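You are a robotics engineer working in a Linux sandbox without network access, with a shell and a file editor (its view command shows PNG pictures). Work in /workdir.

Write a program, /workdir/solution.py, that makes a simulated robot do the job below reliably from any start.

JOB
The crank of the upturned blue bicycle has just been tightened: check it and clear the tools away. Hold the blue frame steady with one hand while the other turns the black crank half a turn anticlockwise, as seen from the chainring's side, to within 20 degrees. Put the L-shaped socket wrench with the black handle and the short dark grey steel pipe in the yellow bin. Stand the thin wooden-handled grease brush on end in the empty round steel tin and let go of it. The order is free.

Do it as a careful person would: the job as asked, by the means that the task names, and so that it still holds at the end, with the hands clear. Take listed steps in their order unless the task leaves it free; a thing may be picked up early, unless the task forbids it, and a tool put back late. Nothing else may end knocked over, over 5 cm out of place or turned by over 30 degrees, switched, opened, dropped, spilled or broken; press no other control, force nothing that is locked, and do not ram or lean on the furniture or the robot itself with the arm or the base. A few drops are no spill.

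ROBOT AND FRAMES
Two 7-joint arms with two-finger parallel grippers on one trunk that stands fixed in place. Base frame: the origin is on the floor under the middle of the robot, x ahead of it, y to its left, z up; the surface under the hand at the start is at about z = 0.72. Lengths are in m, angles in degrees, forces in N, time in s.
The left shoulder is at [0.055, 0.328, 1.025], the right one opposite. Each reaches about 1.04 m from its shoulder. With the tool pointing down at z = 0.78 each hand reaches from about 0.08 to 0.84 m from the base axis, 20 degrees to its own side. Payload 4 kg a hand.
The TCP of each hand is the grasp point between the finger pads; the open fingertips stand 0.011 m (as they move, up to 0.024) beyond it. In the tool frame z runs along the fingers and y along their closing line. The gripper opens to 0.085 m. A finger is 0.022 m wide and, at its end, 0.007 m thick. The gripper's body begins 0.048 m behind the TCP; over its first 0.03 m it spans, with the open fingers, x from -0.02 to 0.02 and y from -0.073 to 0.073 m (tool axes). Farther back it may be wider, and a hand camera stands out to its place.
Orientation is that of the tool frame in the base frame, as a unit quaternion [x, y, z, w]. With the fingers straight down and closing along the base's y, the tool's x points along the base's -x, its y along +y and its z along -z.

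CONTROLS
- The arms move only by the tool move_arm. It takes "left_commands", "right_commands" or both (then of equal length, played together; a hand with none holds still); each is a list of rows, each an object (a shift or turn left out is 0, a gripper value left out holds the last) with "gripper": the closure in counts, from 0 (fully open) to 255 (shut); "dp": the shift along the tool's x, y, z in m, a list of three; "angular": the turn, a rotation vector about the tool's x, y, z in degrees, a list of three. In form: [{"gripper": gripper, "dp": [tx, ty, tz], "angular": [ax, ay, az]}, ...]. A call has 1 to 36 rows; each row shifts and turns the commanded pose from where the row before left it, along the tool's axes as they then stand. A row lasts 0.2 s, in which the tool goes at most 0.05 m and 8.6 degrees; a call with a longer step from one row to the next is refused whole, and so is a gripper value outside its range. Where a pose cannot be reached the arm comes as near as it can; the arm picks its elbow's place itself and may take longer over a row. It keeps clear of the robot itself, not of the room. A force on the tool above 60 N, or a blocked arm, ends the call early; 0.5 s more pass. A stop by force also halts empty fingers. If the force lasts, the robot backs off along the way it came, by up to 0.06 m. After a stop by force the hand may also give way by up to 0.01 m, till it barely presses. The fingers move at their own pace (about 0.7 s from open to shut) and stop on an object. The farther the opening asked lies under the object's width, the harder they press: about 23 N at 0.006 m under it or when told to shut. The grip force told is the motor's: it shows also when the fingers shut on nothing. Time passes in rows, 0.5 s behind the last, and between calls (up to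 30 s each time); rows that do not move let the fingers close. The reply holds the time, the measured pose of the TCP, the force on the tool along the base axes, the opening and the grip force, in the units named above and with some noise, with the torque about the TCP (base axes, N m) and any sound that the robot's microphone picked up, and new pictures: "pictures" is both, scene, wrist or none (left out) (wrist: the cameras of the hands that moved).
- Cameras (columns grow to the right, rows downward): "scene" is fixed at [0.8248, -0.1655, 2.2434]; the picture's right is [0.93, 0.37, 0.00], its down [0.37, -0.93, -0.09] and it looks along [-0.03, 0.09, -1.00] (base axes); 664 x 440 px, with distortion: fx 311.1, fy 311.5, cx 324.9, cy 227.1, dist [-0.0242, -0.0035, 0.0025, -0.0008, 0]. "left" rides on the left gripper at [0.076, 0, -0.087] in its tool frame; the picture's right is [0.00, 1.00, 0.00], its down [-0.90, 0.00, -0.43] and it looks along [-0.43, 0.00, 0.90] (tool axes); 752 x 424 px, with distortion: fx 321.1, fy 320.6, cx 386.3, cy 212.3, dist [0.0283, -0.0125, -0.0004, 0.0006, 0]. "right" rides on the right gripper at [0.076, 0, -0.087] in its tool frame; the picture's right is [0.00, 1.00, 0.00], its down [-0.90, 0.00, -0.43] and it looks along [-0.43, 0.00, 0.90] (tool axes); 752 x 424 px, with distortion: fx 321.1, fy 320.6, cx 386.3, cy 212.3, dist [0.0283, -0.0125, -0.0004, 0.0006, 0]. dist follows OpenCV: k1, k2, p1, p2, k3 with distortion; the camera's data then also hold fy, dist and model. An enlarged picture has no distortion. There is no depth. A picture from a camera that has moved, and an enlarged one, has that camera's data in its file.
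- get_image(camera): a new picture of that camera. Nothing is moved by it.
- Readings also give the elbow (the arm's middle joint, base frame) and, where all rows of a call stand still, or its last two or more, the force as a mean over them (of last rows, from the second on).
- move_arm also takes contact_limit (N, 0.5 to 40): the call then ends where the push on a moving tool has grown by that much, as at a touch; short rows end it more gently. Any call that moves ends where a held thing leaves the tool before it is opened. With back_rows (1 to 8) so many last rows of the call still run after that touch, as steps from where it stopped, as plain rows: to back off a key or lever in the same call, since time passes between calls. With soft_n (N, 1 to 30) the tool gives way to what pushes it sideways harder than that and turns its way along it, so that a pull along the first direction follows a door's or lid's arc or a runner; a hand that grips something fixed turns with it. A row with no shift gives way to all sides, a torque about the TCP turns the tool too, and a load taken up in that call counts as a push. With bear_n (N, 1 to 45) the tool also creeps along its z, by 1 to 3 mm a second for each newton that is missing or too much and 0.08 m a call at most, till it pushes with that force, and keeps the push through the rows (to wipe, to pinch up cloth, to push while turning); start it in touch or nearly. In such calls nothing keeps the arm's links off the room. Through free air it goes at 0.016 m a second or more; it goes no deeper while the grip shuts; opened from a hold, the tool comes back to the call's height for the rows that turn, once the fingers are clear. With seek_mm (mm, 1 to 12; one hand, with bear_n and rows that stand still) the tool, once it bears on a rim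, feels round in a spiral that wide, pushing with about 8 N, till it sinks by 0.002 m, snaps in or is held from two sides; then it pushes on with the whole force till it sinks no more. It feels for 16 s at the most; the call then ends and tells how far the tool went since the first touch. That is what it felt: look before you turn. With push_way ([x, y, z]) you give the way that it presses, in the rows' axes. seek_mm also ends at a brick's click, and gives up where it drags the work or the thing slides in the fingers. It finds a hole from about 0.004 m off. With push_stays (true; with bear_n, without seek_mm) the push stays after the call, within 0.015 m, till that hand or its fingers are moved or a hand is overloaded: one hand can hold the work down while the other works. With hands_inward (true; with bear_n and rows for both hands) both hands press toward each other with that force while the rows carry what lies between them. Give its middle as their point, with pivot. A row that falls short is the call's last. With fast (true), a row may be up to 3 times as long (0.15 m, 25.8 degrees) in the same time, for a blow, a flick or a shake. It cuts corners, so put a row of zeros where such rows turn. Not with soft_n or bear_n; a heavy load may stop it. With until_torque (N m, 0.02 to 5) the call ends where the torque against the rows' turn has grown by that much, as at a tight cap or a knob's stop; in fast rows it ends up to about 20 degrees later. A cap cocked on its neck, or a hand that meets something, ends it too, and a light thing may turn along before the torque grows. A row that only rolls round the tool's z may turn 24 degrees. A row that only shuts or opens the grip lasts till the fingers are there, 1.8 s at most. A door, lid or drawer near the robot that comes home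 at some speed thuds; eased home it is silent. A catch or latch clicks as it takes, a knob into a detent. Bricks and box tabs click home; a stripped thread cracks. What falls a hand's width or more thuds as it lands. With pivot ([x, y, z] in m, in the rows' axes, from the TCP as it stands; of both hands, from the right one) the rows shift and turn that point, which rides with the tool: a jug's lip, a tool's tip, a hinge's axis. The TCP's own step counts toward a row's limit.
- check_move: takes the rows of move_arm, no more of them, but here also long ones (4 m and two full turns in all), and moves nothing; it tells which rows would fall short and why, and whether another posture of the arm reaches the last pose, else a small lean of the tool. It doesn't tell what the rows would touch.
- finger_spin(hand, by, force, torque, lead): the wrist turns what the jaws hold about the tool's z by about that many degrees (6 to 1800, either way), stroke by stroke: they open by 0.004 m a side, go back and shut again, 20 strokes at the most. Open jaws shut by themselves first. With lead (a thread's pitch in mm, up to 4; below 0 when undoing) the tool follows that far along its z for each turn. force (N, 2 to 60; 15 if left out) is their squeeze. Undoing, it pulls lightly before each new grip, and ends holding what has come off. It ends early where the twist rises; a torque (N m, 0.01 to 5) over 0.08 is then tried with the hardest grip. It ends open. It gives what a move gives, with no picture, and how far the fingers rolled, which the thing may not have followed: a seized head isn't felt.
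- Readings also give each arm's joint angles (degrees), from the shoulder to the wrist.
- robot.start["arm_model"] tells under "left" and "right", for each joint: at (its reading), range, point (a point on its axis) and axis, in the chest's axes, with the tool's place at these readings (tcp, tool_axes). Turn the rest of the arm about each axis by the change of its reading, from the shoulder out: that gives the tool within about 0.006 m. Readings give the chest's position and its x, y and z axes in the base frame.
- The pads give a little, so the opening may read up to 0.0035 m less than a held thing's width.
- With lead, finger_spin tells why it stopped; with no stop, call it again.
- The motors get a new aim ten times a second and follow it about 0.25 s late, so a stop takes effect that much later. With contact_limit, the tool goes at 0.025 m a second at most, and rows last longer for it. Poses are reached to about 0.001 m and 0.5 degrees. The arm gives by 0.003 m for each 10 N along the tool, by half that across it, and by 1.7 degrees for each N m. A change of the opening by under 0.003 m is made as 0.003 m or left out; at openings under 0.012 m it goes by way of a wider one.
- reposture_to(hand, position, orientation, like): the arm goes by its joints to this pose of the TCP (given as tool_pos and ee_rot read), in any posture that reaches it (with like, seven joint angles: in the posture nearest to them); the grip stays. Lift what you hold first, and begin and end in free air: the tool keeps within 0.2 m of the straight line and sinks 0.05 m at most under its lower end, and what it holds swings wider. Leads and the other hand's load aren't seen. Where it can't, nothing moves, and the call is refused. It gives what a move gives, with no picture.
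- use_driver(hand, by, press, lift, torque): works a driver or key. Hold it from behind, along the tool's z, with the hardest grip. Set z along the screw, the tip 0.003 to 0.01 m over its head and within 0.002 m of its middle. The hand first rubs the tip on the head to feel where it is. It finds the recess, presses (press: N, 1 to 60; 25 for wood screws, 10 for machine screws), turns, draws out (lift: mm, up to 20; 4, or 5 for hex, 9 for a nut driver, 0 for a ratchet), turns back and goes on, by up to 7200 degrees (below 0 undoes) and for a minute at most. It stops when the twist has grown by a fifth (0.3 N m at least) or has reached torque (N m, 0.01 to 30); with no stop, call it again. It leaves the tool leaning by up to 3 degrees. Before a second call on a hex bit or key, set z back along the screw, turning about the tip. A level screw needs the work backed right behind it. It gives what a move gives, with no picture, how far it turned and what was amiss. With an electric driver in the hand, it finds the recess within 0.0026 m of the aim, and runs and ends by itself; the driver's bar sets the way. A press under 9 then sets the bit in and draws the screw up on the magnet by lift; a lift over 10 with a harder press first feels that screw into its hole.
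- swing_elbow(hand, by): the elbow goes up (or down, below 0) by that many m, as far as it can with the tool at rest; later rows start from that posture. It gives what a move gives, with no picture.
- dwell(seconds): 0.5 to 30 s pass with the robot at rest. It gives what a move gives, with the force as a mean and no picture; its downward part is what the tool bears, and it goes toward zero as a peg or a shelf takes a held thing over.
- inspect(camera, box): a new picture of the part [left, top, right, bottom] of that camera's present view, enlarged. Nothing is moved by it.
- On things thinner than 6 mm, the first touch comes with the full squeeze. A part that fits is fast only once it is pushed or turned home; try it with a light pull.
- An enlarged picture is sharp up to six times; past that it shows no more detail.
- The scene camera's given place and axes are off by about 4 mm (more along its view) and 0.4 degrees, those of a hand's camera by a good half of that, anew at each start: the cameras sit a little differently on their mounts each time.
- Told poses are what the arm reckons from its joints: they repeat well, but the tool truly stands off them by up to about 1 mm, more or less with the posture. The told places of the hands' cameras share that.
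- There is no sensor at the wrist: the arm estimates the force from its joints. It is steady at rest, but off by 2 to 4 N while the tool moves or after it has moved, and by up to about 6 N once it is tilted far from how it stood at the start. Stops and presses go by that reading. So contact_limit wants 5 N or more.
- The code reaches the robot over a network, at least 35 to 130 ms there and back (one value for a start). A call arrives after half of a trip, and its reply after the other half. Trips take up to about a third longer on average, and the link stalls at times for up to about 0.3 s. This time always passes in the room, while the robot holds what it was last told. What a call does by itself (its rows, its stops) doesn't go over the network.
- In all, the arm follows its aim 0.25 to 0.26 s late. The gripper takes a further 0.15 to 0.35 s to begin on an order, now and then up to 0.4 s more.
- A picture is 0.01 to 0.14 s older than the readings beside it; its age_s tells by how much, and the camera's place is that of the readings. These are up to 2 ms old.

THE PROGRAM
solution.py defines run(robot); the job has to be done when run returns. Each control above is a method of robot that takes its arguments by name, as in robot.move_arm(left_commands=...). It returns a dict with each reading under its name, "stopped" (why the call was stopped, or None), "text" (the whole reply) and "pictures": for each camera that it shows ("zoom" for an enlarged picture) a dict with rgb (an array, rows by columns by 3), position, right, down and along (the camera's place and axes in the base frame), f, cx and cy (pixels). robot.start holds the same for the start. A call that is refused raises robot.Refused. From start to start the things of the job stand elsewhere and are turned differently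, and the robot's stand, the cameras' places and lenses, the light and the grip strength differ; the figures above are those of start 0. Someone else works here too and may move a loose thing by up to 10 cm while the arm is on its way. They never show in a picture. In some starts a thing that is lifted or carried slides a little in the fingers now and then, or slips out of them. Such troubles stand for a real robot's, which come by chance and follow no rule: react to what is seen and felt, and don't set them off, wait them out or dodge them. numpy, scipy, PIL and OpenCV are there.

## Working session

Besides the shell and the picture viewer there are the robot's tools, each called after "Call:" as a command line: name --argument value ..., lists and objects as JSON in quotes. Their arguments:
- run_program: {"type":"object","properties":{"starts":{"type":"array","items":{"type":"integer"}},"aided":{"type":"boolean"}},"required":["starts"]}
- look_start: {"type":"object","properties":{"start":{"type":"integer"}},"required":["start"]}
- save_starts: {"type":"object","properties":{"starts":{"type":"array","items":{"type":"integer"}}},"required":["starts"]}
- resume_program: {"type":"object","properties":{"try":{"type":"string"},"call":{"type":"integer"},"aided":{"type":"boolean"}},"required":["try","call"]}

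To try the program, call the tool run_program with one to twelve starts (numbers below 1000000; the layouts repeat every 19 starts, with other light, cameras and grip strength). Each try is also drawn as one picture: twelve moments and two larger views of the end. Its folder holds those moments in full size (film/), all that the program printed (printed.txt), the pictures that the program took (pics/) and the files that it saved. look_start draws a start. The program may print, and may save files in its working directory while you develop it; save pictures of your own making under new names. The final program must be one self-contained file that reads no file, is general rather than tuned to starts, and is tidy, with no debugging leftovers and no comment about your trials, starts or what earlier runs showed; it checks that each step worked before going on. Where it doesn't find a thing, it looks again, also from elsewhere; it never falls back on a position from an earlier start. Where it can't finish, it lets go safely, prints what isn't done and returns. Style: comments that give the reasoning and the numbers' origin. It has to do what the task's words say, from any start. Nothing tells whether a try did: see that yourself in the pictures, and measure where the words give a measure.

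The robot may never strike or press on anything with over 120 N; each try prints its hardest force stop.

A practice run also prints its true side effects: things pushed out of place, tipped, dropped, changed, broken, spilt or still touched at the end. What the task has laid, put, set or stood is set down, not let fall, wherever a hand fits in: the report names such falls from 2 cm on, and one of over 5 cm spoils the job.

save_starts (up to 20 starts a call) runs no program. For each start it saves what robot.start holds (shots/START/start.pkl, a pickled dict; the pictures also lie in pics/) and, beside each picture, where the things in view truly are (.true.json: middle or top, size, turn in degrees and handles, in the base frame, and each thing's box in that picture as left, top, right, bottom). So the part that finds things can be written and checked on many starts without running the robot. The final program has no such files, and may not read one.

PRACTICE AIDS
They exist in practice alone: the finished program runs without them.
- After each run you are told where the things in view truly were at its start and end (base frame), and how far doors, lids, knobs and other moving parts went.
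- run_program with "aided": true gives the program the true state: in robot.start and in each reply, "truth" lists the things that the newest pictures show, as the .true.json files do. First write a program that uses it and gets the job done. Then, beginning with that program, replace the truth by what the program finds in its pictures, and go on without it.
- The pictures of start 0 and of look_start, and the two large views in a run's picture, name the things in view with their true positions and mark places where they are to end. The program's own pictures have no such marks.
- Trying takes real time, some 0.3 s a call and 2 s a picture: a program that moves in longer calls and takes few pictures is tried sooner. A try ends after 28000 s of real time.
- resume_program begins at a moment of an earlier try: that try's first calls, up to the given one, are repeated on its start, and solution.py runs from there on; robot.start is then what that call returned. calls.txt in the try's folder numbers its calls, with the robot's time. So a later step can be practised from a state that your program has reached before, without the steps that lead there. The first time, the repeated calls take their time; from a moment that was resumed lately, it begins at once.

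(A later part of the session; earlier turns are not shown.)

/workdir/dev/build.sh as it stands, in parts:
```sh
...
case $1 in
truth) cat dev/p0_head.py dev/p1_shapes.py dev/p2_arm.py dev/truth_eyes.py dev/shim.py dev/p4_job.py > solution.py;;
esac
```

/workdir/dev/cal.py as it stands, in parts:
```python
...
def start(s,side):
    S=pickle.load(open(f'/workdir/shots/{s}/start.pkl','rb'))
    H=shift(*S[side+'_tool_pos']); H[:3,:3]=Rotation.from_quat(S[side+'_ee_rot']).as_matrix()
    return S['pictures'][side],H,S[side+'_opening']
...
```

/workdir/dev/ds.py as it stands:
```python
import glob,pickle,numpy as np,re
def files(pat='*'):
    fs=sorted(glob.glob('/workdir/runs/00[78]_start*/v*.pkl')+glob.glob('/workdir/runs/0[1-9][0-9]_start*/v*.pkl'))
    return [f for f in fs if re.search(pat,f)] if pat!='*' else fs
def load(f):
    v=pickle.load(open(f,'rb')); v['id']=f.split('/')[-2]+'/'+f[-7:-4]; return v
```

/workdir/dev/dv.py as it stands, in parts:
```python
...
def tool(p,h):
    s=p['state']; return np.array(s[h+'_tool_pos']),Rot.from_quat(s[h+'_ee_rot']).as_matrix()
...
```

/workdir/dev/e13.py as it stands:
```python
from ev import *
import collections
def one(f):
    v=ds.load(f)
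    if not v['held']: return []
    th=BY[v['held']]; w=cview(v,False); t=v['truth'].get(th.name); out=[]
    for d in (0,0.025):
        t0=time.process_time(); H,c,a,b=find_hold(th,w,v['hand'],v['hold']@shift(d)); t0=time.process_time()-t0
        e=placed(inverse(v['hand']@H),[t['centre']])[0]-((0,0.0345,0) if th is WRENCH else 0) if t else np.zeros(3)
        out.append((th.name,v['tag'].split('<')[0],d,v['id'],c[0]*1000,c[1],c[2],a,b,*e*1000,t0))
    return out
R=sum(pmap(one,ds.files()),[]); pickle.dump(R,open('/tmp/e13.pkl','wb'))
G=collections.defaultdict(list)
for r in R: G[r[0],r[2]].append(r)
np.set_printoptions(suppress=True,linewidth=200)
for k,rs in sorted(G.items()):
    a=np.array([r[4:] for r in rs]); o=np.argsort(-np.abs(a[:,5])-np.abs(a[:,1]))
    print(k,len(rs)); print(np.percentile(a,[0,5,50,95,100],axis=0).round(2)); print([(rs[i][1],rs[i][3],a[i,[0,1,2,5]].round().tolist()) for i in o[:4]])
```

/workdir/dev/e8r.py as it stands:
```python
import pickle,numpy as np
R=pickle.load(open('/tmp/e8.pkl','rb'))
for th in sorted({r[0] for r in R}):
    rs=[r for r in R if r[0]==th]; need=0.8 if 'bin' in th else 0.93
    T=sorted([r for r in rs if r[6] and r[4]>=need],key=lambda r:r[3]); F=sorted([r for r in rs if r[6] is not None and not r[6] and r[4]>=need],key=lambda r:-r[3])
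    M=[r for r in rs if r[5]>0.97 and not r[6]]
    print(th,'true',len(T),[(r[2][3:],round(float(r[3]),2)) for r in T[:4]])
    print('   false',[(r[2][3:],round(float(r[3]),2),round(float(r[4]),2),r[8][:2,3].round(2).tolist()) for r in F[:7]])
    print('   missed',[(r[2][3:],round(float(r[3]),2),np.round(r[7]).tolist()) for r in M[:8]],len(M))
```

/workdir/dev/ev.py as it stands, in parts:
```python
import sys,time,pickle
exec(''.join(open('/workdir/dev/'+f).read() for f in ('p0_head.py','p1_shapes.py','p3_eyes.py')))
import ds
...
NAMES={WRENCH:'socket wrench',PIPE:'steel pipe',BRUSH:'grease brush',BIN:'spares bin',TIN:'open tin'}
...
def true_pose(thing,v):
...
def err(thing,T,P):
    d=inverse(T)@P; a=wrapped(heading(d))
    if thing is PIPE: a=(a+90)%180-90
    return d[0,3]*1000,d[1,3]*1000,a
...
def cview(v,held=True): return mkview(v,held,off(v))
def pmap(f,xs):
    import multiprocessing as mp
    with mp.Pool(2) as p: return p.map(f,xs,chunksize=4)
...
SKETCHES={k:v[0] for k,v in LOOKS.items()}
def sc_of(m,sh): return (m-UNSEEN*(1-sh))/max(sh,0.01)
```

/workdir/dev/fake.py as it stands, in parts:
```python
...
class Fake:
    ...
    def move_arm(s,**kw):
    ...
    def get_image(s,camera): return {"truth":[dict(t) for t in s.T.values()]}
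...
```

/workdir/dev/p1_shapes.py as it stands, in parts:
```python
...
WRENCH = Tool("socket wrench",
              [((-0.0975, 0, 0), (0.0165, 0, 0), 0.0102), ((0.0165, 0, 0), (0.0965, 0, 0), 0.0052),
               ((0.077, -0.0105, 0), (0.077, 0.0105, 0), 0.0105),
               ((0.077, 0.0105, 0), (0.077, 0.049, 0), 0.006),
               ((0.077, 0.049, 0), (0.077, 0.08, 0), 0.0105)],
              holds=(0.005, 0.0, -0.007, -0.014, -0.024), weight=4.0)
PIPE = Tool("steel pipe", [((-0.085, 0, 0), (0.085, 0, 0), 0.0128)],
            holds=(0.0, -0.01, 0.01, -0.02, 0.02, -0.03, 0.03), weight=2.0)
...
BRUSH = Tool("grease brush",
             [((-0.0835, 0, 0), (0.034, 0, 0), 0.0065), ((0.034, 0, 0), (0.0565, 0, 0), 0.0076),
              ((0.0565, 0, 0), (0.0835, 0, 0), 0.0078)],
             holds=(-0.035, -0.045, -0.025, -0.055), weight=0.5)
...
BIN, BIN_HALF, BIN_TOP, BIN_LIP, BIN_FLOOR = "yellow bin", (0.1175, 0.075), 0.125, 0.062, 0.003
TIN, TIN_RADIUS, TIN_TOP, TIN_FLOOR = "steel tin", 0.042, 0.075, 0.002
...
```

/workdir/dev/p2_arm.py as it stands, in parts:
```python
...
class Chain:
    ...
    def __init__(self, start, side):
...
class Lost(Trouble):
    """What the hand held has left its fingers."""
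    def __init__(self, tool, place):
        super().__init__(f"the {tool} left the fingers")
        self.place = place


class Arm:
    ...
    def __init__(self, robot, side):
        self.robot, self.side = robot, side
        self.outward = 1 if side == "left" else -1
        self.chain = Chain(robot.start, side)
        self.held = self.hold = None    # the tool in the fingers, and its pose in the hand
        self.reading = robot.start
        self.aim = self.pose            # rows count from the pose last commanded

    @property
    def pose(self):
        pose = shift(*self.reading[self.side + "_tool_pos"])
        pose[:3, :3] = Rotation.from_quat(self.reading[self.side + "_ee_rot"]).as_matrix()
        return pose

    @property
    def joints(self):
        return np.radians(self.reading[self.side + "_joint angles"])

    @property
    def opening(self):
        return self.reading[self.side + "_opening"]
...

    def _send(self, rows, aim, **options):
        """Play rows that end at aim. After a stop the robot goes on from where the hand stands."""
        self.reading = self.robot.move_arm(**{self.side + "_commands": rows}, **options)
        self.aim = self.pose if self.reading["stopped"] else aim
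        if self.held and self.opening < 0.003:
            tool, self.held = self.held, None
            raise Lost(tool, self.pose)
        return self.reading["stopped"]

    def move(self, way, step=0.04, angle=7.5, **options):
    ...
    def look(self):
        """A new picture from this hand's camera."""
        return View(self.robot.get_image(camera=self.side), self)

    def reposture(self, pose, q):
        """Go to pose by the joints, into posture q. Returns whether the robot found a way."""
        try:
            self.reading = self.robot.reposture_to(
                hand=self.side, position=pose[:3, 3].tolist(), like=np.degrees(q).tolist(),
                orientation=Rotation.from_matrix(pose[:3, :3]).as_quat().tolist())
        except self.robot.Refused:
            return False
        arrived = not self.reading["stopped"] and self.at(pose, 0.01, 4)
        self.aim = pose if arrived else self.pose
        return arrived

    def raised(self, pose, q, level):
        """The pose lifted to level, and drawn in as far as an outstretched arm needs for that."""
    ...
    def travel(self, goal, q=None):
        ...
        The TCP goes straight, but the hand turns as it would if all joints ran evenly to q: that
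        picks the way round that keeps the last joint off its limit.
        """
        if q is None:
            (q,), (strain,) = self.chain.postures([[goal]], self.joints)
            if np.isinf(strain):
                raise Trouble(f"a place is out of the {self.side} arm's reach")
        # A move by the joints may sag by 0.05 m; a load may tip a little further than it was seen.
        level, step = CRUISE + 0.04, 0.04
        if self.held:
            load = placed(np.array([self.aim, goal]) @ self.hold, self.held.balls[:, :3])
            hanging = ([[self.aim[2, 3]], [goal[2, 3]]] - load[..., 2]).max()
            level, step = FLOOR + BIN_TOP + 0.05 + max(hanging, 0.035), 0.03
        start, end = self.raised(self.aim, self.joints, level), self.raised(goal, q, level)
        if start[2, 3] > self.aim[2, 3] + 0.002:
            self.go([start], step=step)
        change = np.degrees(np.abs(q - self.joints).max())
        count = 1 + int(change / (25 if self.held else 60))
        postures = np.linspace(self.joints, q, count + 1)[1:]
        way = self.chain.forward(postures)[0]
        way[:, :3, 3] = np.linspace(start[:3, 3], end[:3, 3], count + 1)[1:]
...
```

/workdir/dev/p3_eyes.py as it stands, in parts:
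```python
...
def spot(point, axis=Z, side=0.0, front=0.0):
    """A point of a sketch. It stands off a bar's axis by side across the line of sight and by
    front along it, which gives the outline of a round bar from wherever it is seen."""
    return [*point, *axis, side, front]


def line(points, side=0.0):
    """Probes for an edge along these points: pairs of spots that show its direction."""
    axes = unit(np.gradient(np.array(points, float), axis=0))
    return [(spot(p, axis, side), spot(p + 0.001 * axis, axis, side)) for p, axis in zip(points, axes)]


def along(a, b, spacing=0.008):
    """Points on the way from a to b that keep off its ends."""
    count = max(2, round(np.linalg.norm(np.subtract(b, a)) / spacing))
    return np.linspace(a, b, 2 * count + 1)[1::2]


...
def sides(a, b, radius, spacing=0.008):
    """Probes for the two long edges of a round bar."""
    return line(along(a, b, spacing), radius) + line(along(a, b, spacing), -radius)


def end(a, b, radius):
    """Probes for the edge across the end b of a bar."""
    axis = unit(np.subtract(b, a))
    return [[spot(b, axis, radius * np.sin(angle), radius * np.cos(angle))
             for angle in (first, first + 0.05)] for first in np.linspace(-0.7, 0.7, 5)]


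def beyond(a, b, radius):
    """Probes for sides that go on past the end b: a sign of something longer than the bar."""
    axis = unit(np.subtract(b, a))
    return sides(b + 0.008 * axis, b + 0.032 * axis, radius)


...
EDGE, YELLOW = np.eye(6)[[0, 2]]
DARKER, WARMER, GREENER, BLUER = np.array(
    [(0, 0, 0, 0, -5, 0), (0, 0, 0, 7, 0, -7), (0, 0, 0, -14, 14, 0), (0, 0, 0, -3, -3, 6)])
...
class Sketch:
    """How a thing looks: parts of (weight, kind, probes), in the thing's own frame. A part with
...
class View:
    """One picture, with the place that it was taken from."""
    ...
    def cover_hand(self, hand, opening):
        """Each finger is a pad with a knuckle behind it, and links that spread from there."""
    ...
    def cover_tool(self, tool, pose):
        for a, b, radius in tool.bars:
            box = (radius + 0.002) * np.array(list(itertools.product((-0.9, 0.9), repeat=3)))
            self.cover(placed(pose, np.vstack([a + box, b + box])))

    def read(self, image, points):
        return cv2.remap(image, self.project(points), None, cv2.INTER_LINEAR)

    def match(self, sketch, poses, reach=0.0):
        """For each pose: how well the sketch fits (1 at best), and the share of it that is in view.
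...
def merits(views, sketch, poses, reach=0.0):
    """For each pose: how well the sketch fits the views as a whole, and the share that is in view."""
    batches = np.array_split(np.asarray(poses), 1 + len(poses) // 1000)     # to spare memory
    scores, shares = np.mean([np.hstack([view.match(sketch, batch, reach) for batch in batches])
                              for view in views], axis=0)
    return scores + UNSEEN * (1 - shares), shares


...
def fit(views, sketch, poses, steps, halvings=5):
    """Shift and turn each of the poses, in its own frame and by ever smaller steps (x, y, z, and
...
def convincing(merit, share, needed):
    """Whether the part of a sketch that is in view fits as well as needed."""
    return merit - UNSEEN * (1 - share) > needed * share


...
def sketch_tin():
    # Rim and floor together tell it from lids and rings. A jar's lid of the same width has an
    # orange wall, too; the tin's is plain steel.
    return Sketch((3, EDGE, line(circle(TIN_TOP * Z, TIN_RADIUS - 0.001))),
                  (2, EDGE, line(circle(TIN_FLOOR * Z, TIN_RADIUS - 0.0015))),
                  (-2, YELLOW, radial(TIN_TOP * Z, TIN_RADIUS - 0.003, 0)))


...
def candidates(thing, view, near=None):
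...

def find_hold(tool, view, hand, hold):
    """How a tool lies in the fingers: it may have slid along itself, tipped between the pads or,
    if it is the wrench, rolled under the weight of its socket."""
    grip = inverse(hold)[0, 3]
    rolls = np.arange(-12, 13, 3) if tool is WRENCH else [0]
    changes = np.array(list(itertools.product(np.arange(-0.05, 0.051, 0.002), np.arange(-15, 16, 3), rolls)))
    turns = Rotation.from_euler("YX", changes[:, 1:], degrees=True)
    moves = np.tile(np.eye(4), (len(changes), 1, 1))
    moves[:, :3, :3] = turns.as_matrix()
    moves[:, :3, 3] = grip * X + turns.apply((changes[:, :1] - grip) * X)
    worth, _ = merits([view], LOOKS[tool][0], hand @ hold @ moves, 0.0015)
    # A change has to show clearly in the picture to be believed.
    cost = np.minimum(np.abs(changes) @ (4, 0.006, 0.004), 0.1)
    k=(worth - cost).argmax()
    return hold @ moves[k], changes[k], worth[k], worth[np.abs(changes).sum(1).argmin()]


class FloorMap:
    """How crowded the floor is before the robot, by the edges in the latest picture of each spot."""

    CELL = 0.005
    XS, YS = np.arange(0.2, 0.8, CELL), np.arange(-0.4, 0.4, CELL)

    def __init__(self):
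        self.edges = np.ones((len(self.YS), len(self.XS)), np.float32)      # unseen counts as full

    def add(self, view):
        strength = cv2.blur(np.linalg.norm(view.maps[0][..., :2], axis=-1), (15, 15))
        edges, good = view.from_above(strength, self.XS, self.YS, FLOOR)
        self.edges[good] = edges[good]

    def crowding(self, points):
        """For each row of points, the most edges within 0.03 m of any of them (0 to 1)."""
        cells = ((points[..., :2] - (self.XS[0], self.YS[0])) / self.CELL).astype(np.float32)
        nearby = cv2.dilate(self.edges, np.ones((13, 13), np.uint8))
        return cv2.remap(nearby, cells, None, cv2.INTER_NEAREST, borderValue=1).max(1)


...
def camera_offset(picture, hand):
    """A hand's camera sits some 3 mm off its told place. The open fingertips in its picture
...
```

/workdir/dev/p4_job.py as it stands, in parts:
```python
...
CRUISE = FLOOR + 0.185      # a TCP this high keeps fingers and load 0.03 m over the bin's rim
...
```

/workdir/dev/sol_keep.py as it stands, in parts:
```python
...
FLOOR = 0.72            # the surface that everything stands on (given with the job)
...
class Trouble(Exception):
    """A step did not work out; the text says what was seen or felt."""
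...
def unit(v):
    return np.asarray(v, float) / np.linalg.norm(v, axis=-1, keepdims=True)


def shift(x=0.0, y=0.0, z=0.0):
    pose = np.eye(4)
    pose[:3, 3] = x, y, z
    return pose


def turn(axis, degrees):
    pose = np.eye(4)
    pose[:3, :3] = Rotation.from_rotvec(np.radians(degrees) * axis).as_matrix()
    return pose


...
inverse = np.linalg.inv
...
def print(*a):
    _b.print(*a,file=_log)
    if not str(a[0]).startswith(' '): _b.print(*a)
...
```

View /workdir/v/m.png

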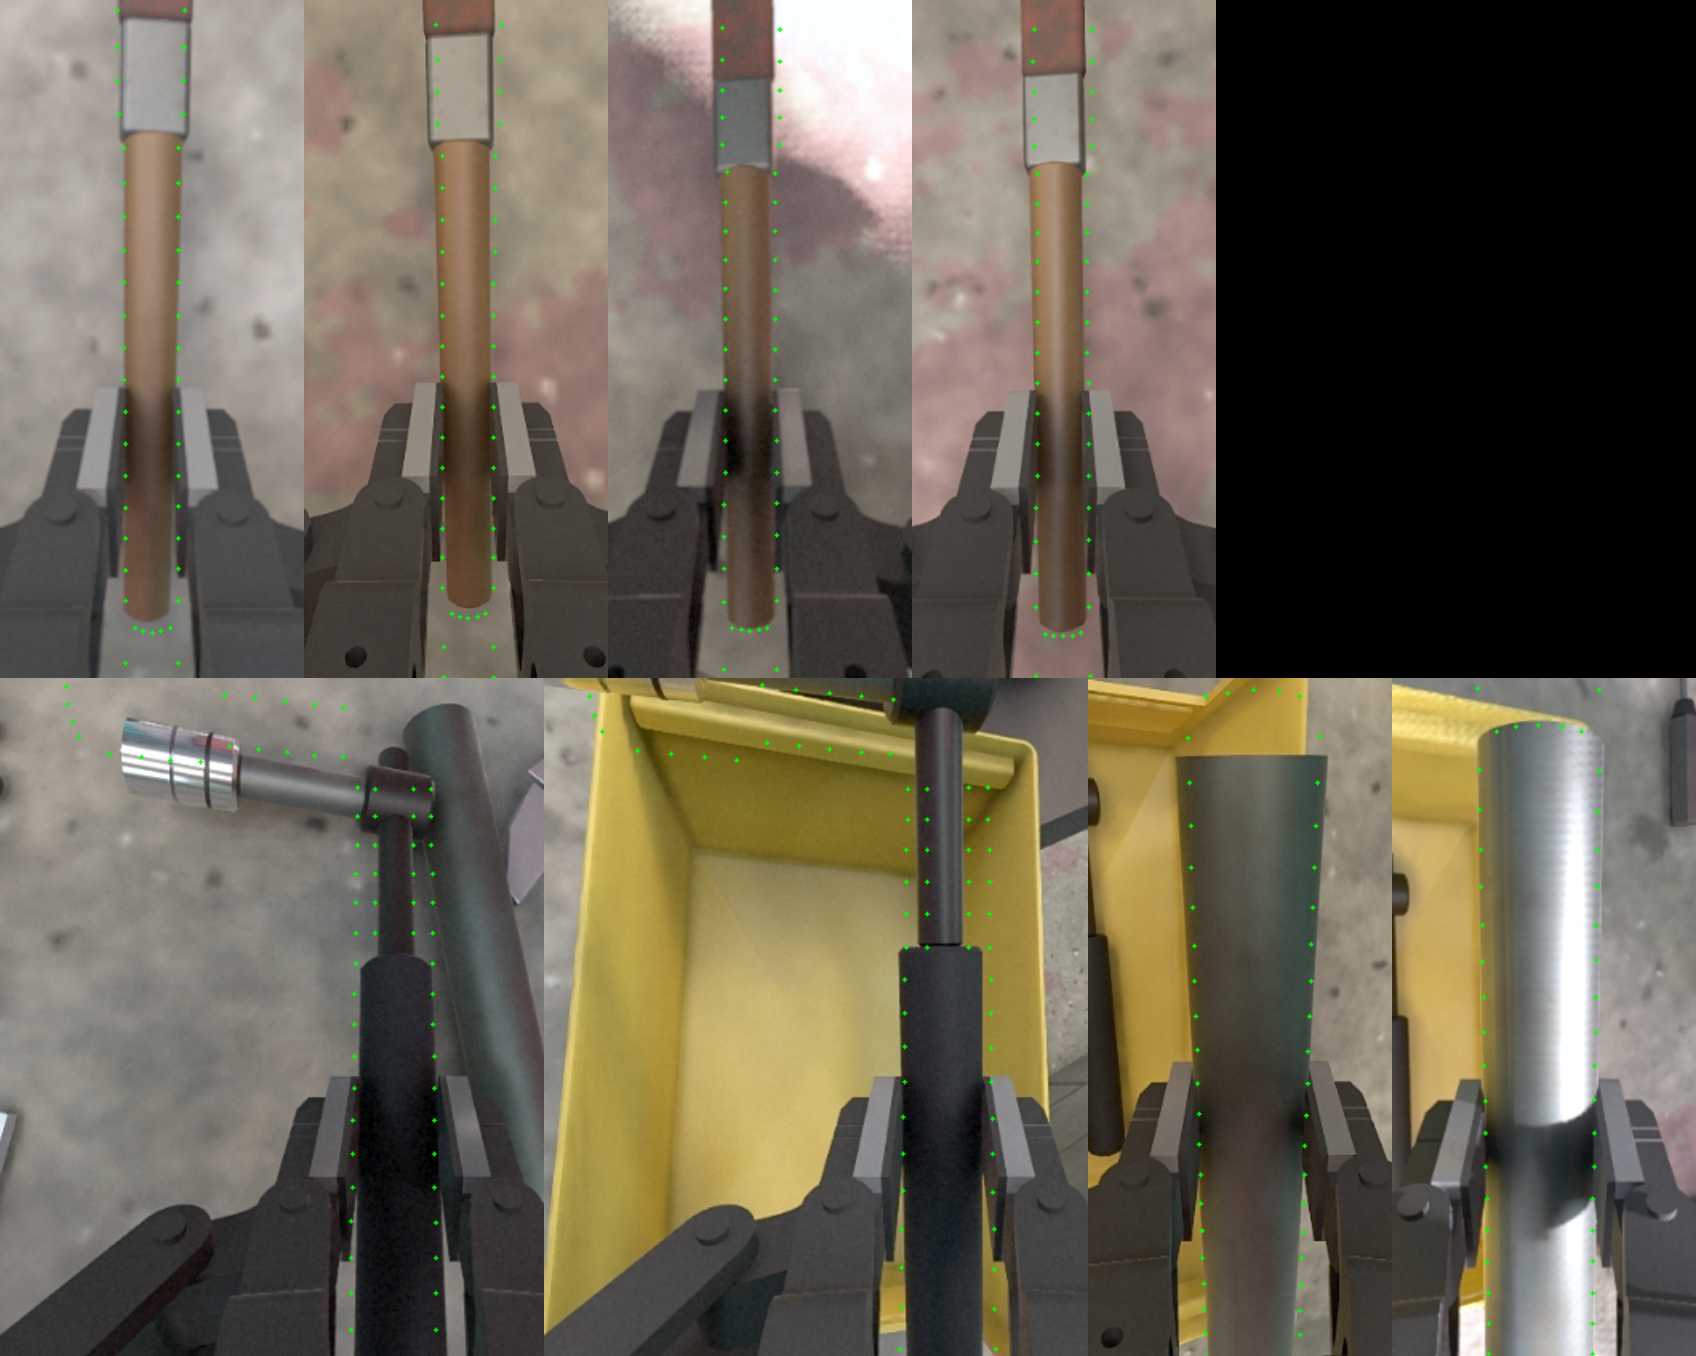

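```bash
cd /workdir/dev; python3 - <<'E'
s=open('p3_eyes.py').read()
a=s.index('def find_hold('); b=s.index('class FloorMap')
s=s[:a]+'''def sketch_held(tool):
    """From this close it is all edges: the sides of each bar, and the steps from bar to bar."""
    def steps(x, radius):
        return [[spot(x * X, X, radius * np.sin(angle), 0) for angle in (first, first + 0.05)]
                for first in np.linspace(-0.7, 0.7, 5)]
    a, b, radius = tool.bars[0]
    ends = end(b, a, radius)
    if tool is PIPE:
        ends += end(a, b, radius)
    elif tool is BRUSH:
        ends += [probe for x in (0.034, 0.0565) for probe in line(along((x, -0.005, 0.005), (x, 0.005, 0.005), 0.002))]
    else:
        ends += end(a, b, radius) + end(*tool.bars[1]) + end(*tool.bars[-1])
    long = [probe for bar in tool.bars for probe in sides(*bar)]
    past = beyond(b, a, radius) + (beyond(a, b, radius) if tool is not BRUSH else [])
    return Sketch((3, EDGE, long), (2, EDGE, ends), (-1, EDGE, past))


def find_hold(tool, view, hand, hold):
    """How a tool lies in the fingers: it may have slid along itself, tipped between the pads or,
    if it is the wrench, rolled under the weight of its socket."""
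    sketch, grip = sketch_held(tool), inverse(hold)[0, 3]
    # Sideways the pads leave it no play: what shows there is the camera's own error.
    seen, _, _ = fit([view], sketch, [hand @ hold], (0, 0.001, 0, 0, 0, 0.8), 3)
    rolls = np.arange(-12, 13, 3) if tool is WRENCH else [0]
    changes = np.array(list(itertools.product(np.arange(-0.05, 0.051, 0.001), np.arange(-12, 13, 2), rolls)))
    turns = Rotation.from_euler("YX", changes[:, 1:], degrees=True)
    moves = np.tile(np.eye(4), (len(changes), 1, 1))
    moves[:, :3, :3] = turns.as_matrix()
    moves[:, :3, 3] = grip * X + turns.apply((changes[:, :1] - grip) * X)
    worth, _ = merits([view], sketch, seen @ moves, RE)
    # A change has to show clearly in the picture to be believed.
    cost = np.minimum(np.abs(changes[:, 0]) * 10, 0.1) + np.abs(changes[:, 1:]) @ (0.015, 0.005)
    k=(worth - cost).argmax()
    return hold @ moves[k], changes[k], worth[k], worth[np.abs(changes).sum(1).argmin()]
RE=0.0012

'''+s[b:]
open('p3_eyes.py','w').write(s)
E
sed -i "s/for d in (0,0.025):/h=v['hold']; h=aimed(h[:3,3],h[:3,2],np.cross(h[:3,2],h[:3,0]*(1,0,1))); v['hold']=h\n    for d in (0,0.025):/" e13.py; time python3 e13.py
```

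```text
('grease brush', 0) 157
[[-4.   -2.    0.    0.24  0.22 -2.46 -1.32 -2.99  0.03]
 [-4.   -2.    0.    0.33  0.27 -0.44 -0.96 -1.83  0.04]
 [-2.    0.    0.    0.43  0.35  2.04  0.1  -0.46  0.04]
 [ 0.2   0.    0.    0.51  0.43  3.66  1.35  0.6   0.05]
 [ 2.    2.    0.    0.58  0.51  4.6   1.63  1.53  0.05]]
[('look_down', '010_start14/026', [-2.0, -2.0, 0.0, 4.0]), ('watch', '010_start12/028', [-3.0, -2.0, 0.0, 4.0]), ('look_down', '008_start0/026', [-1.0, -2.0, 0.0, 3.0]), ('take', '015_start36/035', [-2.0, -2.0, 0.0, 3.0])]
('grease brush', 0.025) 157
[[-39.    -2.     0.     0.22   0.16 -66.85  -1.32  -2.45   0.03]
 [-29.     0.     0.     0.29   0.2  -26.19  -0.96  -1.56   0.03]
 [-23.     0.     0.     0.4    0.26  -2.45   0.1   -0.39   0.03]
 [  1.     2.     0.     0.49   0.33   3.67   1.35   1.45   0.04]
 [ 42.     4.     0.     0.53   0.39  14.1    1.63   3.19   0.04]]
[('take', '007_start6/031', [42.0, 0.0, 0.0, -67.0]), ('take', '007_start6/035', [42.0, 0.0, 0.0, -67.0]), ('stand_in_tin', '015_start81/037', [11.0, 0.0, 0.0, -36.0]), ('carry', '015_start75/035', [1.0, 4.0, 0.0, -25.0])]
('socket wrench', 0) 134
[[-4.   -2.   -9.    0.17  0.15 -4.12 -3.25 -8.39  0.43]
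 [-1.   -2.    0.    0.26  0.18 -1.74 -2.16 -2.51  0.44]
 [ 0.    0.    0.    0.32  0.28 -0.51 -0.47  0.18  0.46]
 [ 2.    0.    3.    0.38  0.37  1.17  0.53  4.38  0.5 ]
 [ 3.    2.    9.    0.43  0.43  4.47  1.9  11.88  0.55]]
[('take', '008_start10/011', [-4.0, 0.0, 0.0, 4.0]), ('carry', '008_start10/015', [-1.0, 0.0, 0.0, -4.0]), ('lay_in_bin', '008_start2/014', [-1.0, 0.0, 3.0, 4.0]), ('lay_in_bin', '007_start6/014', [1.0, -2.0, 3.0, -2.0])]
('socket wrench', 0.025) 134
[[-49.    -2.    -6.     0.15   0.13 -30.12  -3.25  -8.39   0.42]
 [-46.     0.     0.     0.18   0.15 -25.59  -1.98  -1.55   0.43]
 [-24.     0.     0.     0.33   0.19  -0.78  -0.45   0.24   0.45]
 [  0.     0.     3.     0.39   0.23  21.19   0.54   4.81   0.48]
 [  2.     2.     3.     0.42   0.24  23.84   1.9   11.88   0.53]]
[('carry', '008_start10/015', [0.0, 0.0, 0.0, -30.0]), ('watch', '008_start10/014', [2.0, 0.0, 0.0, -29.0]), ('carry', '008_start10/012', [2.0, 0.0, 0.0, -28.0]), ('watch', '008_start10/013', [2.0, 0.0, 0.0, -28.0])]
('steel pipe', 0) 127
[[-3.   -2.    0.    0.35  0.28 -4.45 -1.98 -4.44  0.04]
 [-2.    0.    0.    0.4   0.3  -1.42 -0.89 -2.79  0.04]
 [ 0.    0.    0.    0.45  0.4   0.23 -0.05 -0.25  0.04]
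 [ 2.    2.    0.    0.52  0.5   2.04  2.12  0.67  0.05]
 [ 3.    2.    0.    0.54  0.52 10.46  3.32  1.35  0.05]]
[('carry', '015_start36/027', [-3.0, 0.0, 0.0, 10.0]), ('lay_in_bin', '007_start6/021', [3.0, 0.0, 0.0, -4.0]), ('take', '015_start34/026', [2.0, 2.0, 0.0, -2.0]), ('carry', '007_start1/019', [-3.0, 0.0, 0.0, 4.0])]
('steel pipe', 0.025) 127
[[-28.    -2.     0.     0.34   0.14 -26.75  -1.98  -4.44   0.03]
 [-27.     0.     0.     0.37   0.15  -1.7   -0.89  -2.79   0.03]
 [-25.     0.     0.     0.44   0.2    0.22  -0.05  -0.25   0.03]
 [-23.     2.     0.     0.5    0.24   2.04   2.12   0.71   0.03]
 [  1.     4.     0.     0.53   0.38   3.62   3.32   1.35   0.04]]
[('carry', '008_start10/031', [1.0, 0.0, 0.0, -27.0]), ('watch', '008_start10/032', [1.0, 0.0, 0.0, -27.0]), ('lay_in_bin', '008_start10/033', [1.0, 0.0, 0.0, -27.0]), ('take', '008_start10/030', [0.0, 0.0, 0.0, -25.0])]
real	1m20.890s
user	2m25.146s
sys	0m13.441s
```

```bash
cd /workdir/dev; python3 - <<'E'
s=open('p3_eyes.py').read()
a=s.index('def sketch_held('); b=s.index('class FloorMap')
s=s[:a]+'''def sketch_held(tool):
    """What shows how far a held tool has slid: the edges that run across it."""
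    a, b, radius = tool.bars[0]
    if tool is PIPE:
        return Sketch((2, EDGE, end(a, b, radius) + end(b, a, radius)),
                      (-1, EDGE, beyond(a, b, radius) + beyond(b, a, radius)))
    if tool is WRENCH:
        return Sketch((1, EDGE, end(a, b, radius) + end(*tool.bars[1])),
                      *[(1, EDGE, sides(*bar, 0.004)) for bar in tool.bars[2:]])
    borders = [probe for x in (0.0355, 0.057) for probe in line(along((x, -0.005, 0.005), (x, 0.005, 0.005), 0.002))]
    band = [(spot((x, 0, 0.005)), spot((y, 0, 0.005))) for x, y in ((0.03, 0.04), (0.062, 0.052))]
    return Sketch((2, EDGE, borders), (1, EDGE, end(b, a, radius)), (2, WARMER, band))


def find_hold(tool, view, hand, hold):
    """How a tool lies in the fingers. The pads leave it free to slide along itself only."""
    slides = np.arange(-0.05, 0.051, 0.001)
    holds = np.array([hold @ shift(slide) for slide in slides])
    worth, _ = merits([view], sketch_held(tool), hand @ holds, RE)
    # A change has to show clearly in the picture to be believed.
    k=(worth - np.minimum(20 * np.abs(slides), 0.08)).argmax()
    return holds[k], (slides[k],0,0), worth[k], worth[50]
RE=0.002

'''+s[b:]
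open('p3_eyes.py','w').write(s)
E
time python3 e13.py
```

```text
('grease brush', 0) 157
[[-7.    0.    0.    0.28  0.1  -3.06 -1.32 -2.25  0.01]
 [-5.    0.    0.    0.4   0.3  -0.89 -0.96 -1.39  0.01]
 [-2.    0.    0.    0.51  0.42  2.4   0.1  -0.44  0.01]
 [ 1.    0.    0.    0.6   0.53  4.65  1.35  0.53  0.01]
 [ 3.    0.    0.    0.63  0.61  7.1   1.63  1.53  0.01]]
[('stand_in_tin', '010_start12/029', [-7.0, 0.0, 0.0, 7.0]), ('stand_in_tin', '010_start17/033', [-4.0, 0.0, 0.0, 6.0]), ('take', '008_start10/037', [-5.0, 0.0, 0.0, 6.0]), ('take', '015_start81/033', [-5.0, 0.0, 0.0, 5.0])]
('grease brush', 0.025) 157
[[-32.     0.     0.     0.28  -0.14  -3.06  -1.32  -2.25   0.  ]
 [-30.     0.     0.     0.42  -0.12  -0.7   -0.96  -1.39   0.  ]
 [-28.     0.     0.     0.52   0.02   3.13   0.1   -0.44   0.  ]
 [-24.     0.     0.     0.6    0.2    5.1    1.35   0.53   0.  ]
 [-22.     0.     0.     0.63   0.25   7.1    1.63   1.53   0.  ]]
[('stand_in_tin', '010_start12/029', [-32.0, 0.0, 0.0, 7.0]), ('stand_in_tin', '015_start34/040', [-29.0, 0.0, 0.0, 6.0]), ('stand_in_tin', '010_start17/033', [-29.0, 0.0, 0.0, 6.0]), ('look_down', '015_start34/037', [-29.0, 0.0, 0.0, 6.0])]
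('socket wrench', 0) 134
[[ -1.     0.     0.     0.16  -0.03 -55.12  -3.25  -8.39   0.01]
 [ -1.     0.     0.     0.22   0.03 -50.51  -1.98  -1.55   0.01]
 [  1.     0.     0.     0.3    0.2   -0.88  -0.45   0.31   0.01]
 [ 50.     0.     0.     0.4    0.38   0.7    0.54   4.58   0.01]
 [ 50.     0.     0.     0.44   0.44   3.76   1.9   11.88   0.02]]
[('carry', '008_start10/015', [50.0, 0.0, 0.0, -55.0]), ('lay_in_bin', '007_start8/017', [50.0, 0.0, 0.0, -51.0]), ('carry', '007_start8/015', [50.0, 0.0, 0.0, -51.0]), ('watch', '007_start8/016', [50.0, 0.0, 0.0, -51.0])]
('socket wrench', 0.025) 134
[[-26.     0.     0.     0.22   0.03 -78.12  -3.25  -8.39   0.  ]
 [-25.     0.     0.     0.3    0.06 -65.83  -1.98  -1.55   0.  ]
 [ 32.     0.     0.     0.37   0.12 -57.37  -0.45   0.31   0.  ]
 [ 40.4    0.     0.     0.4    0.23  -0.23   0.54   4.58   0.  ]
 [ 48.     0.     0.     0.44   0.26   0.48   1.9   11.88   0.  ]]
[('carry', '008_start10/015', [48.0, 0.0, 0.0, -78.0]), ('carry', '008_start10/021', [44.0, 0.0, 0.0, -69.0]), ('watch', '008_start10/022', [44.0, 0.0, 0.0, -69.0]), ('carry', '008_start10/018', [43.0, 0.0, 0.0, -68.0])]
('steel pipe', 0) 127
[[-3.    0.    0.    0.34  0.02 -4.45 -1.98 -4.44  0.01]
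 [-2.    0.    0.    0.39  0.11 -1.42 -0.89 -2.79  0.01]
 [ 0.    0.    0.    0.47  0.37  0.37 -0.05 -0.25  0.01]
 [ 1.7   0.    0.    0.53  0.52  2.04  2.12  0.67  0.01]
 [10.    0.    0.    0.55  0.54  3.62  3.32  1.35  0.02]]
[('lay_in_bin', '007_start6/021', [3.0, 0.0, 0.0, -4.0]), ('carry', '007_start1/019', [-3.0, 0.0, 0.0, 4.0]), ('watch', '007_start1/020', [-3.0, 0.0, 0.0, 4.0]), ('lay_in_bin', '015_start28/029', [-2.0, 0.0, 0.0, 3.0])]
('steel pipe', 0.025) 127
[[-28.     0.     0.     0.34  -0.28  -4.45  -1.98  -4.44   0.  ]
 [-27.     0.     0.     0.39  -0.23  -1.45  -0.89  -2.79   0.  ]
 [-25.     0.     0.     0.47  -0.12   0.28  -0.05  -0.25   0.  ]
 [-23.     0.     0.     0.54   0.01   2.04   2.12   0.67   0.01]
 [-15.     0.     0.     0.55   0.3    3.62   3.32   1.35   0.01]]
[('lay_in_bin', '007_start6/021', [-22.0, 0.0, 0.0, -4.0]), ('carry', '007_start1/019', [-28.0, 0.0, 0.0, 4.0]), ('watch', '007_start1/020', [-28.0, 0.0, 0.0, 4.0]), ('lay_in_bin', '015_start28/029', [-27.0, 0.0, 0.0, 3.0])]
real	0m10.631s
user	0m15.746s
sys	0m2.874s
```

```bash
cd /workdir/dev; cat > /tmp/a.py <<'E'
import sys; sys.path.insert(0,'/workdir/dev')
from ev import *
B=WRENCH.bars
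parts={'neck':end(*B[0]),'tip':end(*B[1]),'sockend':end(*B[4])}
for n,b in zip(('head','shank','socket'),B[2:]):
    for s in (1,-1): parts[n+'%+d'%s]=line(along(b[0],b[1],0.004),s*b[2])
D=np.arange(-6,6.1,0.75)/1000
P={k:np.zeros(len(D)) for k in parts}; C={k:1e-6 for k in parts}; n=0
for f in ds.files('01[05]_'):
    v=ds.load(f)
    if v['held']!='socket wrench': continue
    w=cview(v,False); t=v['truth'].get('socket wrench'); H=v['hand']@v['hold']; n+=1
    for k,p in parts.items():
        a,b=w.match(Sketch((1,EDGE,p)),np.array([H@shift(d) if k!='sockend' else H@shift(0,d) for d in D])); P[k]+=a; C[k]+=b.mean()
print('       ',' '.join('%3d'%round(d*1e4) for d in D))
for k in parts: print('%8s'%k,' '.join('%3d'%(100*x/C[k]) for x in P[k]),round(C[k]/n,2))
E
python3 /tmp/a.py
```

```text
        -60 -52 -45 -38 -30 -22 -15  -8   0   8  15  22  30  38  45  52  60
    neck   5   4   5   5   5   1  -1   0   6   2  -8 -15 -16 -16 -16 -17 -17 1.0
     tip -37 -37 -35 -35 -33 -28 -16   3  11  24   9   4   0   2   3   1   0 0.66
 sockend -15 -14 -13 -12 -13  -9   1   4   6   4   5   3   3   2   0  -1  -1 1.0
  head+1 -16 -16 -16 -16 -16 -16 -15 -12  -5   6  11   7   8  10  16  18  18 1.0
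  head-1  25  21  16   9   5   8  14  20  24   8  -5 -10 -12 -13 -14 -13 -14 1.0
 shank+1   3   3   3   4   6   5   5  10  26  37  17  18  26  30  41  41  38 1.0
 shank-1  34  25  34  46  40  27  20  16  23  33  23  12   8   9  10  13  10 1.0
socket+1  -3  -3   0   0   0   2   2   4  14  22  16  19  18  15  14  14  11 1.0
socket-1  -1   1   1   3   5   7  14  15  22  18   8   7   7   6   2   3   1 1.0
```

```bash
cd /workdir/dev; python3 - <<'E'
s=open('p3_eyes.py').read()
a=s.index('def sketch_held('); b=s.index('class FloorMap')
s=s[:a]+'''def sketch_held(tool):
    """What shows how far a held tool has slid: the edges that run across it."""
    a, b, radius = tool.bars[0]
    if tool is PIPE:
        return Sketch((2, EDGE, end(a, b, radius) + end(b, a, radius)),
                      (-1, EDGE, beyond(a, b, radius) + beyond(b, a, radius)))
    if tool is WRENCH:
        # The black handle and head stand out to both sides of the thin shaft.
        shoulders = [(spot((x + 0.0025 * way, y, 0)), spot((x - 0.0025 * way, y, 0)))
                     for x, way in ((0.0165, -1), (0.0665, 1), (0.0875, -1)) for y in (-0.008, 0.008)]
        return Sketch((2, DARKER / 2, shoulders), (1, EDGE, sides(*tool.bars[3], 0.004)))
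    # The ferrule's two borders, on its upper face.
    borders = [probe for x in (0.033, 0.0545)
               for probe in line(along((x, -0.005, 0.005), (x, 0.005, 0.005), 0.002))]
    band = [(spot((x, 0, 0.005)), spot((inner, 0, 0.005))) for x, inner in ((0.028, 0.038), (0.06, 0.05))]
    return Sketch((2, EDGE, borders), (1, EDGE, end(b, a, radius)), (2, WARMER, band))


def find_hold(tool, view, hand, hold):
    """How a tool lies in the fingers. The pads leave it free to slide along itself only."""
    slides = np.arange(-0.05, 0.051, 0.001)
    holds = np.array([hold @ shift(slide) for slide in slides])
    worth, shares = merits([view], sketch_held(tool), hand @ holds, 0.002)
    # A change has to show clearly in the picture to be believed.
    k = (worth - np.minimum(20 * np.abs(slides), 0.08)).argmax()
    if not convincing(worth[k], shares[k], 0.4): k=50
    return holds[k], (slides[k],0,0), worth[k], worth[50]


'''+s[b:]
open('p3_eyes.py','w').write(s)
E
time python3 e13.py | head -28
```

```text
('grease brush', 0) 157
[[-2.    0.    0.    0.17  0.17 -3.01 -1.32 -2.25  0.01]
 [-1.    0.    0.    0.42  0.37 -1.75 -0.96 -1.39  0.01]
 [ 0.    0.    0.    0.54  0.5   0.03  0.1  -0.44  0.01]
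 [ 2.    0.    0.    0.62  0.59  1.8   1.35  0.53  0.01]
 [ 4.    0.    0.    0.66  0.65  2.63  1.63  1.53  0.01]]
[('take', '010_start14/025', [3.0, 0.0, 0.0, -3.0]), ('look_down', '008_start3/026', [-2.0, 0.0, 0.0, 3.0]), ('take', '008_start10/037', [-2.0, 0.0, 0.0, 3.0]), ('take', '015_start81/033', [-2.0, 0.0, 0.0, 2.0])]
('grease brush', 0.025) 157
[[-28.     0.     0.     0.05  -0.36 -25.06  -1.32  -2.25   0.  ]
 [-27.     0.     0.     0.43  -0.14  -2.41  -0.96  -1.39   0.  ]
 [-24.     0.     0.     0.54  -0.07  -0.46   0.1   -0.44   0.  ]
 [-22.     0.     0.     0.62   0.16   2.09   1.35   0.53   0.  ]
 [  0.     0.     0.     0.66   0.24   2.95   1.63   1.53   0.  ]]
[('stand_in_tin', '015_start41/037', [0.0, 0.0, 0.0, -25.0]), ('stand_in_tin', '010_start12/029', [0.0, 0.0, 0.0, -25.0]), ('stand_in_tin', '015_start36/039', [0.0, 0.0, 0.0, -24.0]), ('stand_in_tin', '010_start17/033', [0.0, 0.0, 0.0, -23.0])]
('socket wrench', 0) 134
[[ -7.     0.     0.     0.23   0.01 -43.72  -3.25  -8.39   0.01]
 [ -1.     0.     0.     0.47   0.22  -3.29  -1.98  -1.55   0.01]
 [  1.     0.     0.     0.71   0.62  -0.75  -0.45   0.31   0.01]
 [  3.     0.     0.     0.84   0.8    1.42   0.54   4.58   0.01]
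 [ 42.     0.     0.     0.87   0.85   8.27   1.9   11.88   0.02]]
[('watch', '008_start10/014', [42.0, 0.0, 0.0, -44.0]), ('watch', '008_start10/013', [42.0, 0.0, 0.0, -43.0]), ('carry', '008_start10/012', [42.0, 0.0, 0.0, -43.0]), ('lay_in_bin', '008_start10/023', [-5.0, 0.0, 0.0, 8.0])]
('socket wrench', 0.025) 134
[[-32.     0.     0.     0.08  -0.12 -43.72  -3.25  -8.39   0.  ]
 [-26.35   0.     0.     0.47  -0.08  -4.89  -1.98  -1.55   0.  ]
 [-24.     0.     0.     0.71   0.09  -0.97  -0.45   0.31   0.  ]
 [-19.65   0.     0.     0.85   0.24   1.48   0.54   4.58   0.  ]
 [ 17.     0.     0.     0.87   0.29   8.27   1.9   11.88   0.  ]]
[('watch', '008_start10/014', [17.0, 0.0, 0.0, -44.0]), ('watch', '008_start10/013', [17.0, 0.0, 0.0, -43.0]), ('carry', '008_start10/012', [17.0, 0.0, 0.0, -43.0]), ('carry', '008_start10/015', [0.0, 0.0, 0.0, -30.0])]
real	0m8.868s
user	0m14.856s
sys	0m2.366s
```

```bash
cd /workdir/dev; cat > e12.py <<'E'
from ev import *
def one(f):
    v=ds.load(f); out=[]; tag=v['tag']
    if not (tag.startswith('look_down') or tag.startswith('watch')): return out
    w=cview(v); rng=np.random.default_rng(0)
    for th in NAMES:
        T=true_pose(th,v); sk=SKETCHES[th]; isT=isinstance(T,np.ndarray)
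        vis=w.match(sk,T[None])[1][0] if isT and unit(w.eye-T[:3,3])[2]>0.65 else 0
        if tag.startswith('watch'):
            if tag=='watch<carry' and not(th==BIN and v['held']!='grease brush'): continue
            if tag=='watch<take' and not (isinstance(th,Tool) and isT and np.linalg.norm((T-v['hand'])[:2,3])<0.12): continue
        near=T@shift(*rng.normal(0,0.003,2))@turn(Z,rng.normal(0,1.5)) if isT and vis>0.2 else None
        t0=time.process_time(); C=candidates(th,w,near); t0=time.process_time()-t0
        t=v['truth'].get(NAMES[th])
        for kind,(P,m,sh) in zip(('all','near'),C):
            if isT:
                e=err(th,T,P); ok=np.hypot(e[0],e[1])<12 and (abs(e[2])<6 or th==TIN) and P[2,2]>0
            else:
                e=(0,0,0); ok=None if t and np.linalg.norm(P[:2,3]-t['centre'][:2])<0.06 else False
            out.append((str(th),tag,v['id'],sc_of(m,sh),sh,vis,ok,e,P,kind,v['hand'][2,3],t0))
    return out
if __name__=='__main__':
    R=sum(pmap(one,ds.files(*sys.argv[1:])),[]); pickle.dump(R,open('/tmp/e12.pkl','wb')); pickle.dump([r for r in R if r[9]=='all'],open('/tmp/e8.pkl','wb'))
E
time python3 e12.py && python3 e8r.py
```

```text
Still running in the background as job /tmp/bash_jobs.1000/271c66f271f7 (pid 4738).<string>:20: RuntimeWarning: invalid value encountered in divide
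<string>:20: RuntimeWarning: invalid value encountered in divide
```

```bash
kill -- -$(cat /tmp/bash_jobs.1000/271c66f271f7/pid); cd /workdir/dev; sed -i 's/radial(TIN_TOP \* Z, TIN_RADIUS - 0.003, 0)/radial(TIN_TOP * Z, TIN_RADIUS - 0.003, TIN_RADIUS)/' p3_eyes.py; (nohup python3 e12.py > /tmp/e12.log 2>&1 &) ; sleep 1
```

```text
(no output)
```

```bash
sleep 420; cat /tmp/e12.log; ls -la /tmp/e12.pkl; pgrep -f e12.py
```

```text
4770
4774
4775ls: cannot access '/tmp/e12.pkl': No such file or directory
```

```bash
cd /workdir/dev; cp p2_arm.py p2_arm_v1.py; cp p4_job.py p4_job_v2.py; python3 - <<'E'
s=open('p2_arm.py').read()
s=s.replace('''        super().__init__(f"the {tool} left the fingers")
        self.place = place
''','''        super().__init__(f"the {tool} left the fingers")
        self.tool, self.place = tool, place
''')
s=s.replace('''        self.aim = self.pose            # rows count from the pose last commanded
''','''        self.aim = self.pose            # rows count from the pose last commanded
        self.tallest = BIN_TOP          # the highest thing on the floor that it has to cross
        self.offset = camera_offset(robot.start["pictures"][side], self.pose)
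''')
s=s.replace('''    @property
    def force(self):
        return np.array(self.reading[self.side + "_force"])

''','')
s=s.replace('''    def _send(self, rows, aim, **options):
        """Play rows that end at aim. After a stop the robot goes on from where the hand stands."""
        self.reading = self.robot.move_arm(**{self.side + "_commands": rows}, **options)
        self.aim = self.pose if self.reading["stopped"] else aim
        if self.held and self.opening < 0.003:
            tool, self.held = self.held, None
            raise Lost(tool, self.pose)
        return self.reading["stopped"]
''','''    def _feel_load(self):
        """Fingers that have lost their load shut on nothing."""
        if self.held and self.opening < self.held.radius:
            tool, self.held = self.held, None
            raise Lost(tool, self.pose @ self.hold)

    def _send(self, rows, aim, **options):
        """Play rows that end at aim. After a stop the robot goes on from where the hand stands."""
        try:
            self.reading = self.robot.move_arm(**{self.side + "_commands": rows}, **options)
        except self.robot.Refused as refusal:
            raise Trouble(f"a move was refused ({refusal})") from refusal
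        self.aim = self.pose if self.reading["stopped"] else aim
        self._feel_load()
        return self.reading["stopped"]
''')
s=s.replace('''        """A new picture from this hand's camera."""
        return View(self.robot.get_image(camera=self.side), self)
''','''        """A new picture from this hand's camera. It also shows how the load lies in the fingers."""
        picture = self.robot.get_image(camera=self.side)["pictures"][self.side]
        view = View(picture, self.pose[:3, :3] @ self.offset)
        view.cover_hand(self.pose, self.opening)
        if self.held:
            self.hold = find_hold(self.held, view, self.pose, self.hold)
            view.cover_tool(self.held, self.pose @ self.hold)
        return view
''')
s=s.replace('''        self.aim = pose if arrived else self.pose
        return arrived
''','''        self.aim = pose if arrived else self.pose
        self._feel_load()
        return arrived
''')
s=s.replace("level, step = CRUISE + 0.04, 0.04","level, step = FLOOR + self.tallest + 0.1, 0.04")
s=s.replace("level, step = FLOOR + BIN_TOP + 0.05 + max","level, step = FLOOR + self.tallest + 0.05 + max")
open('p2_arm.py','w').write(s)
E
sleep 400; cat /tmp/e12.log; ls -la /tmp/e12.pkl; pgrep -f e12.py
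```

```text
-rw-r--r-- 1 agent agent 849317 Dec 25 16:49 /tmp/e12.pkl
```

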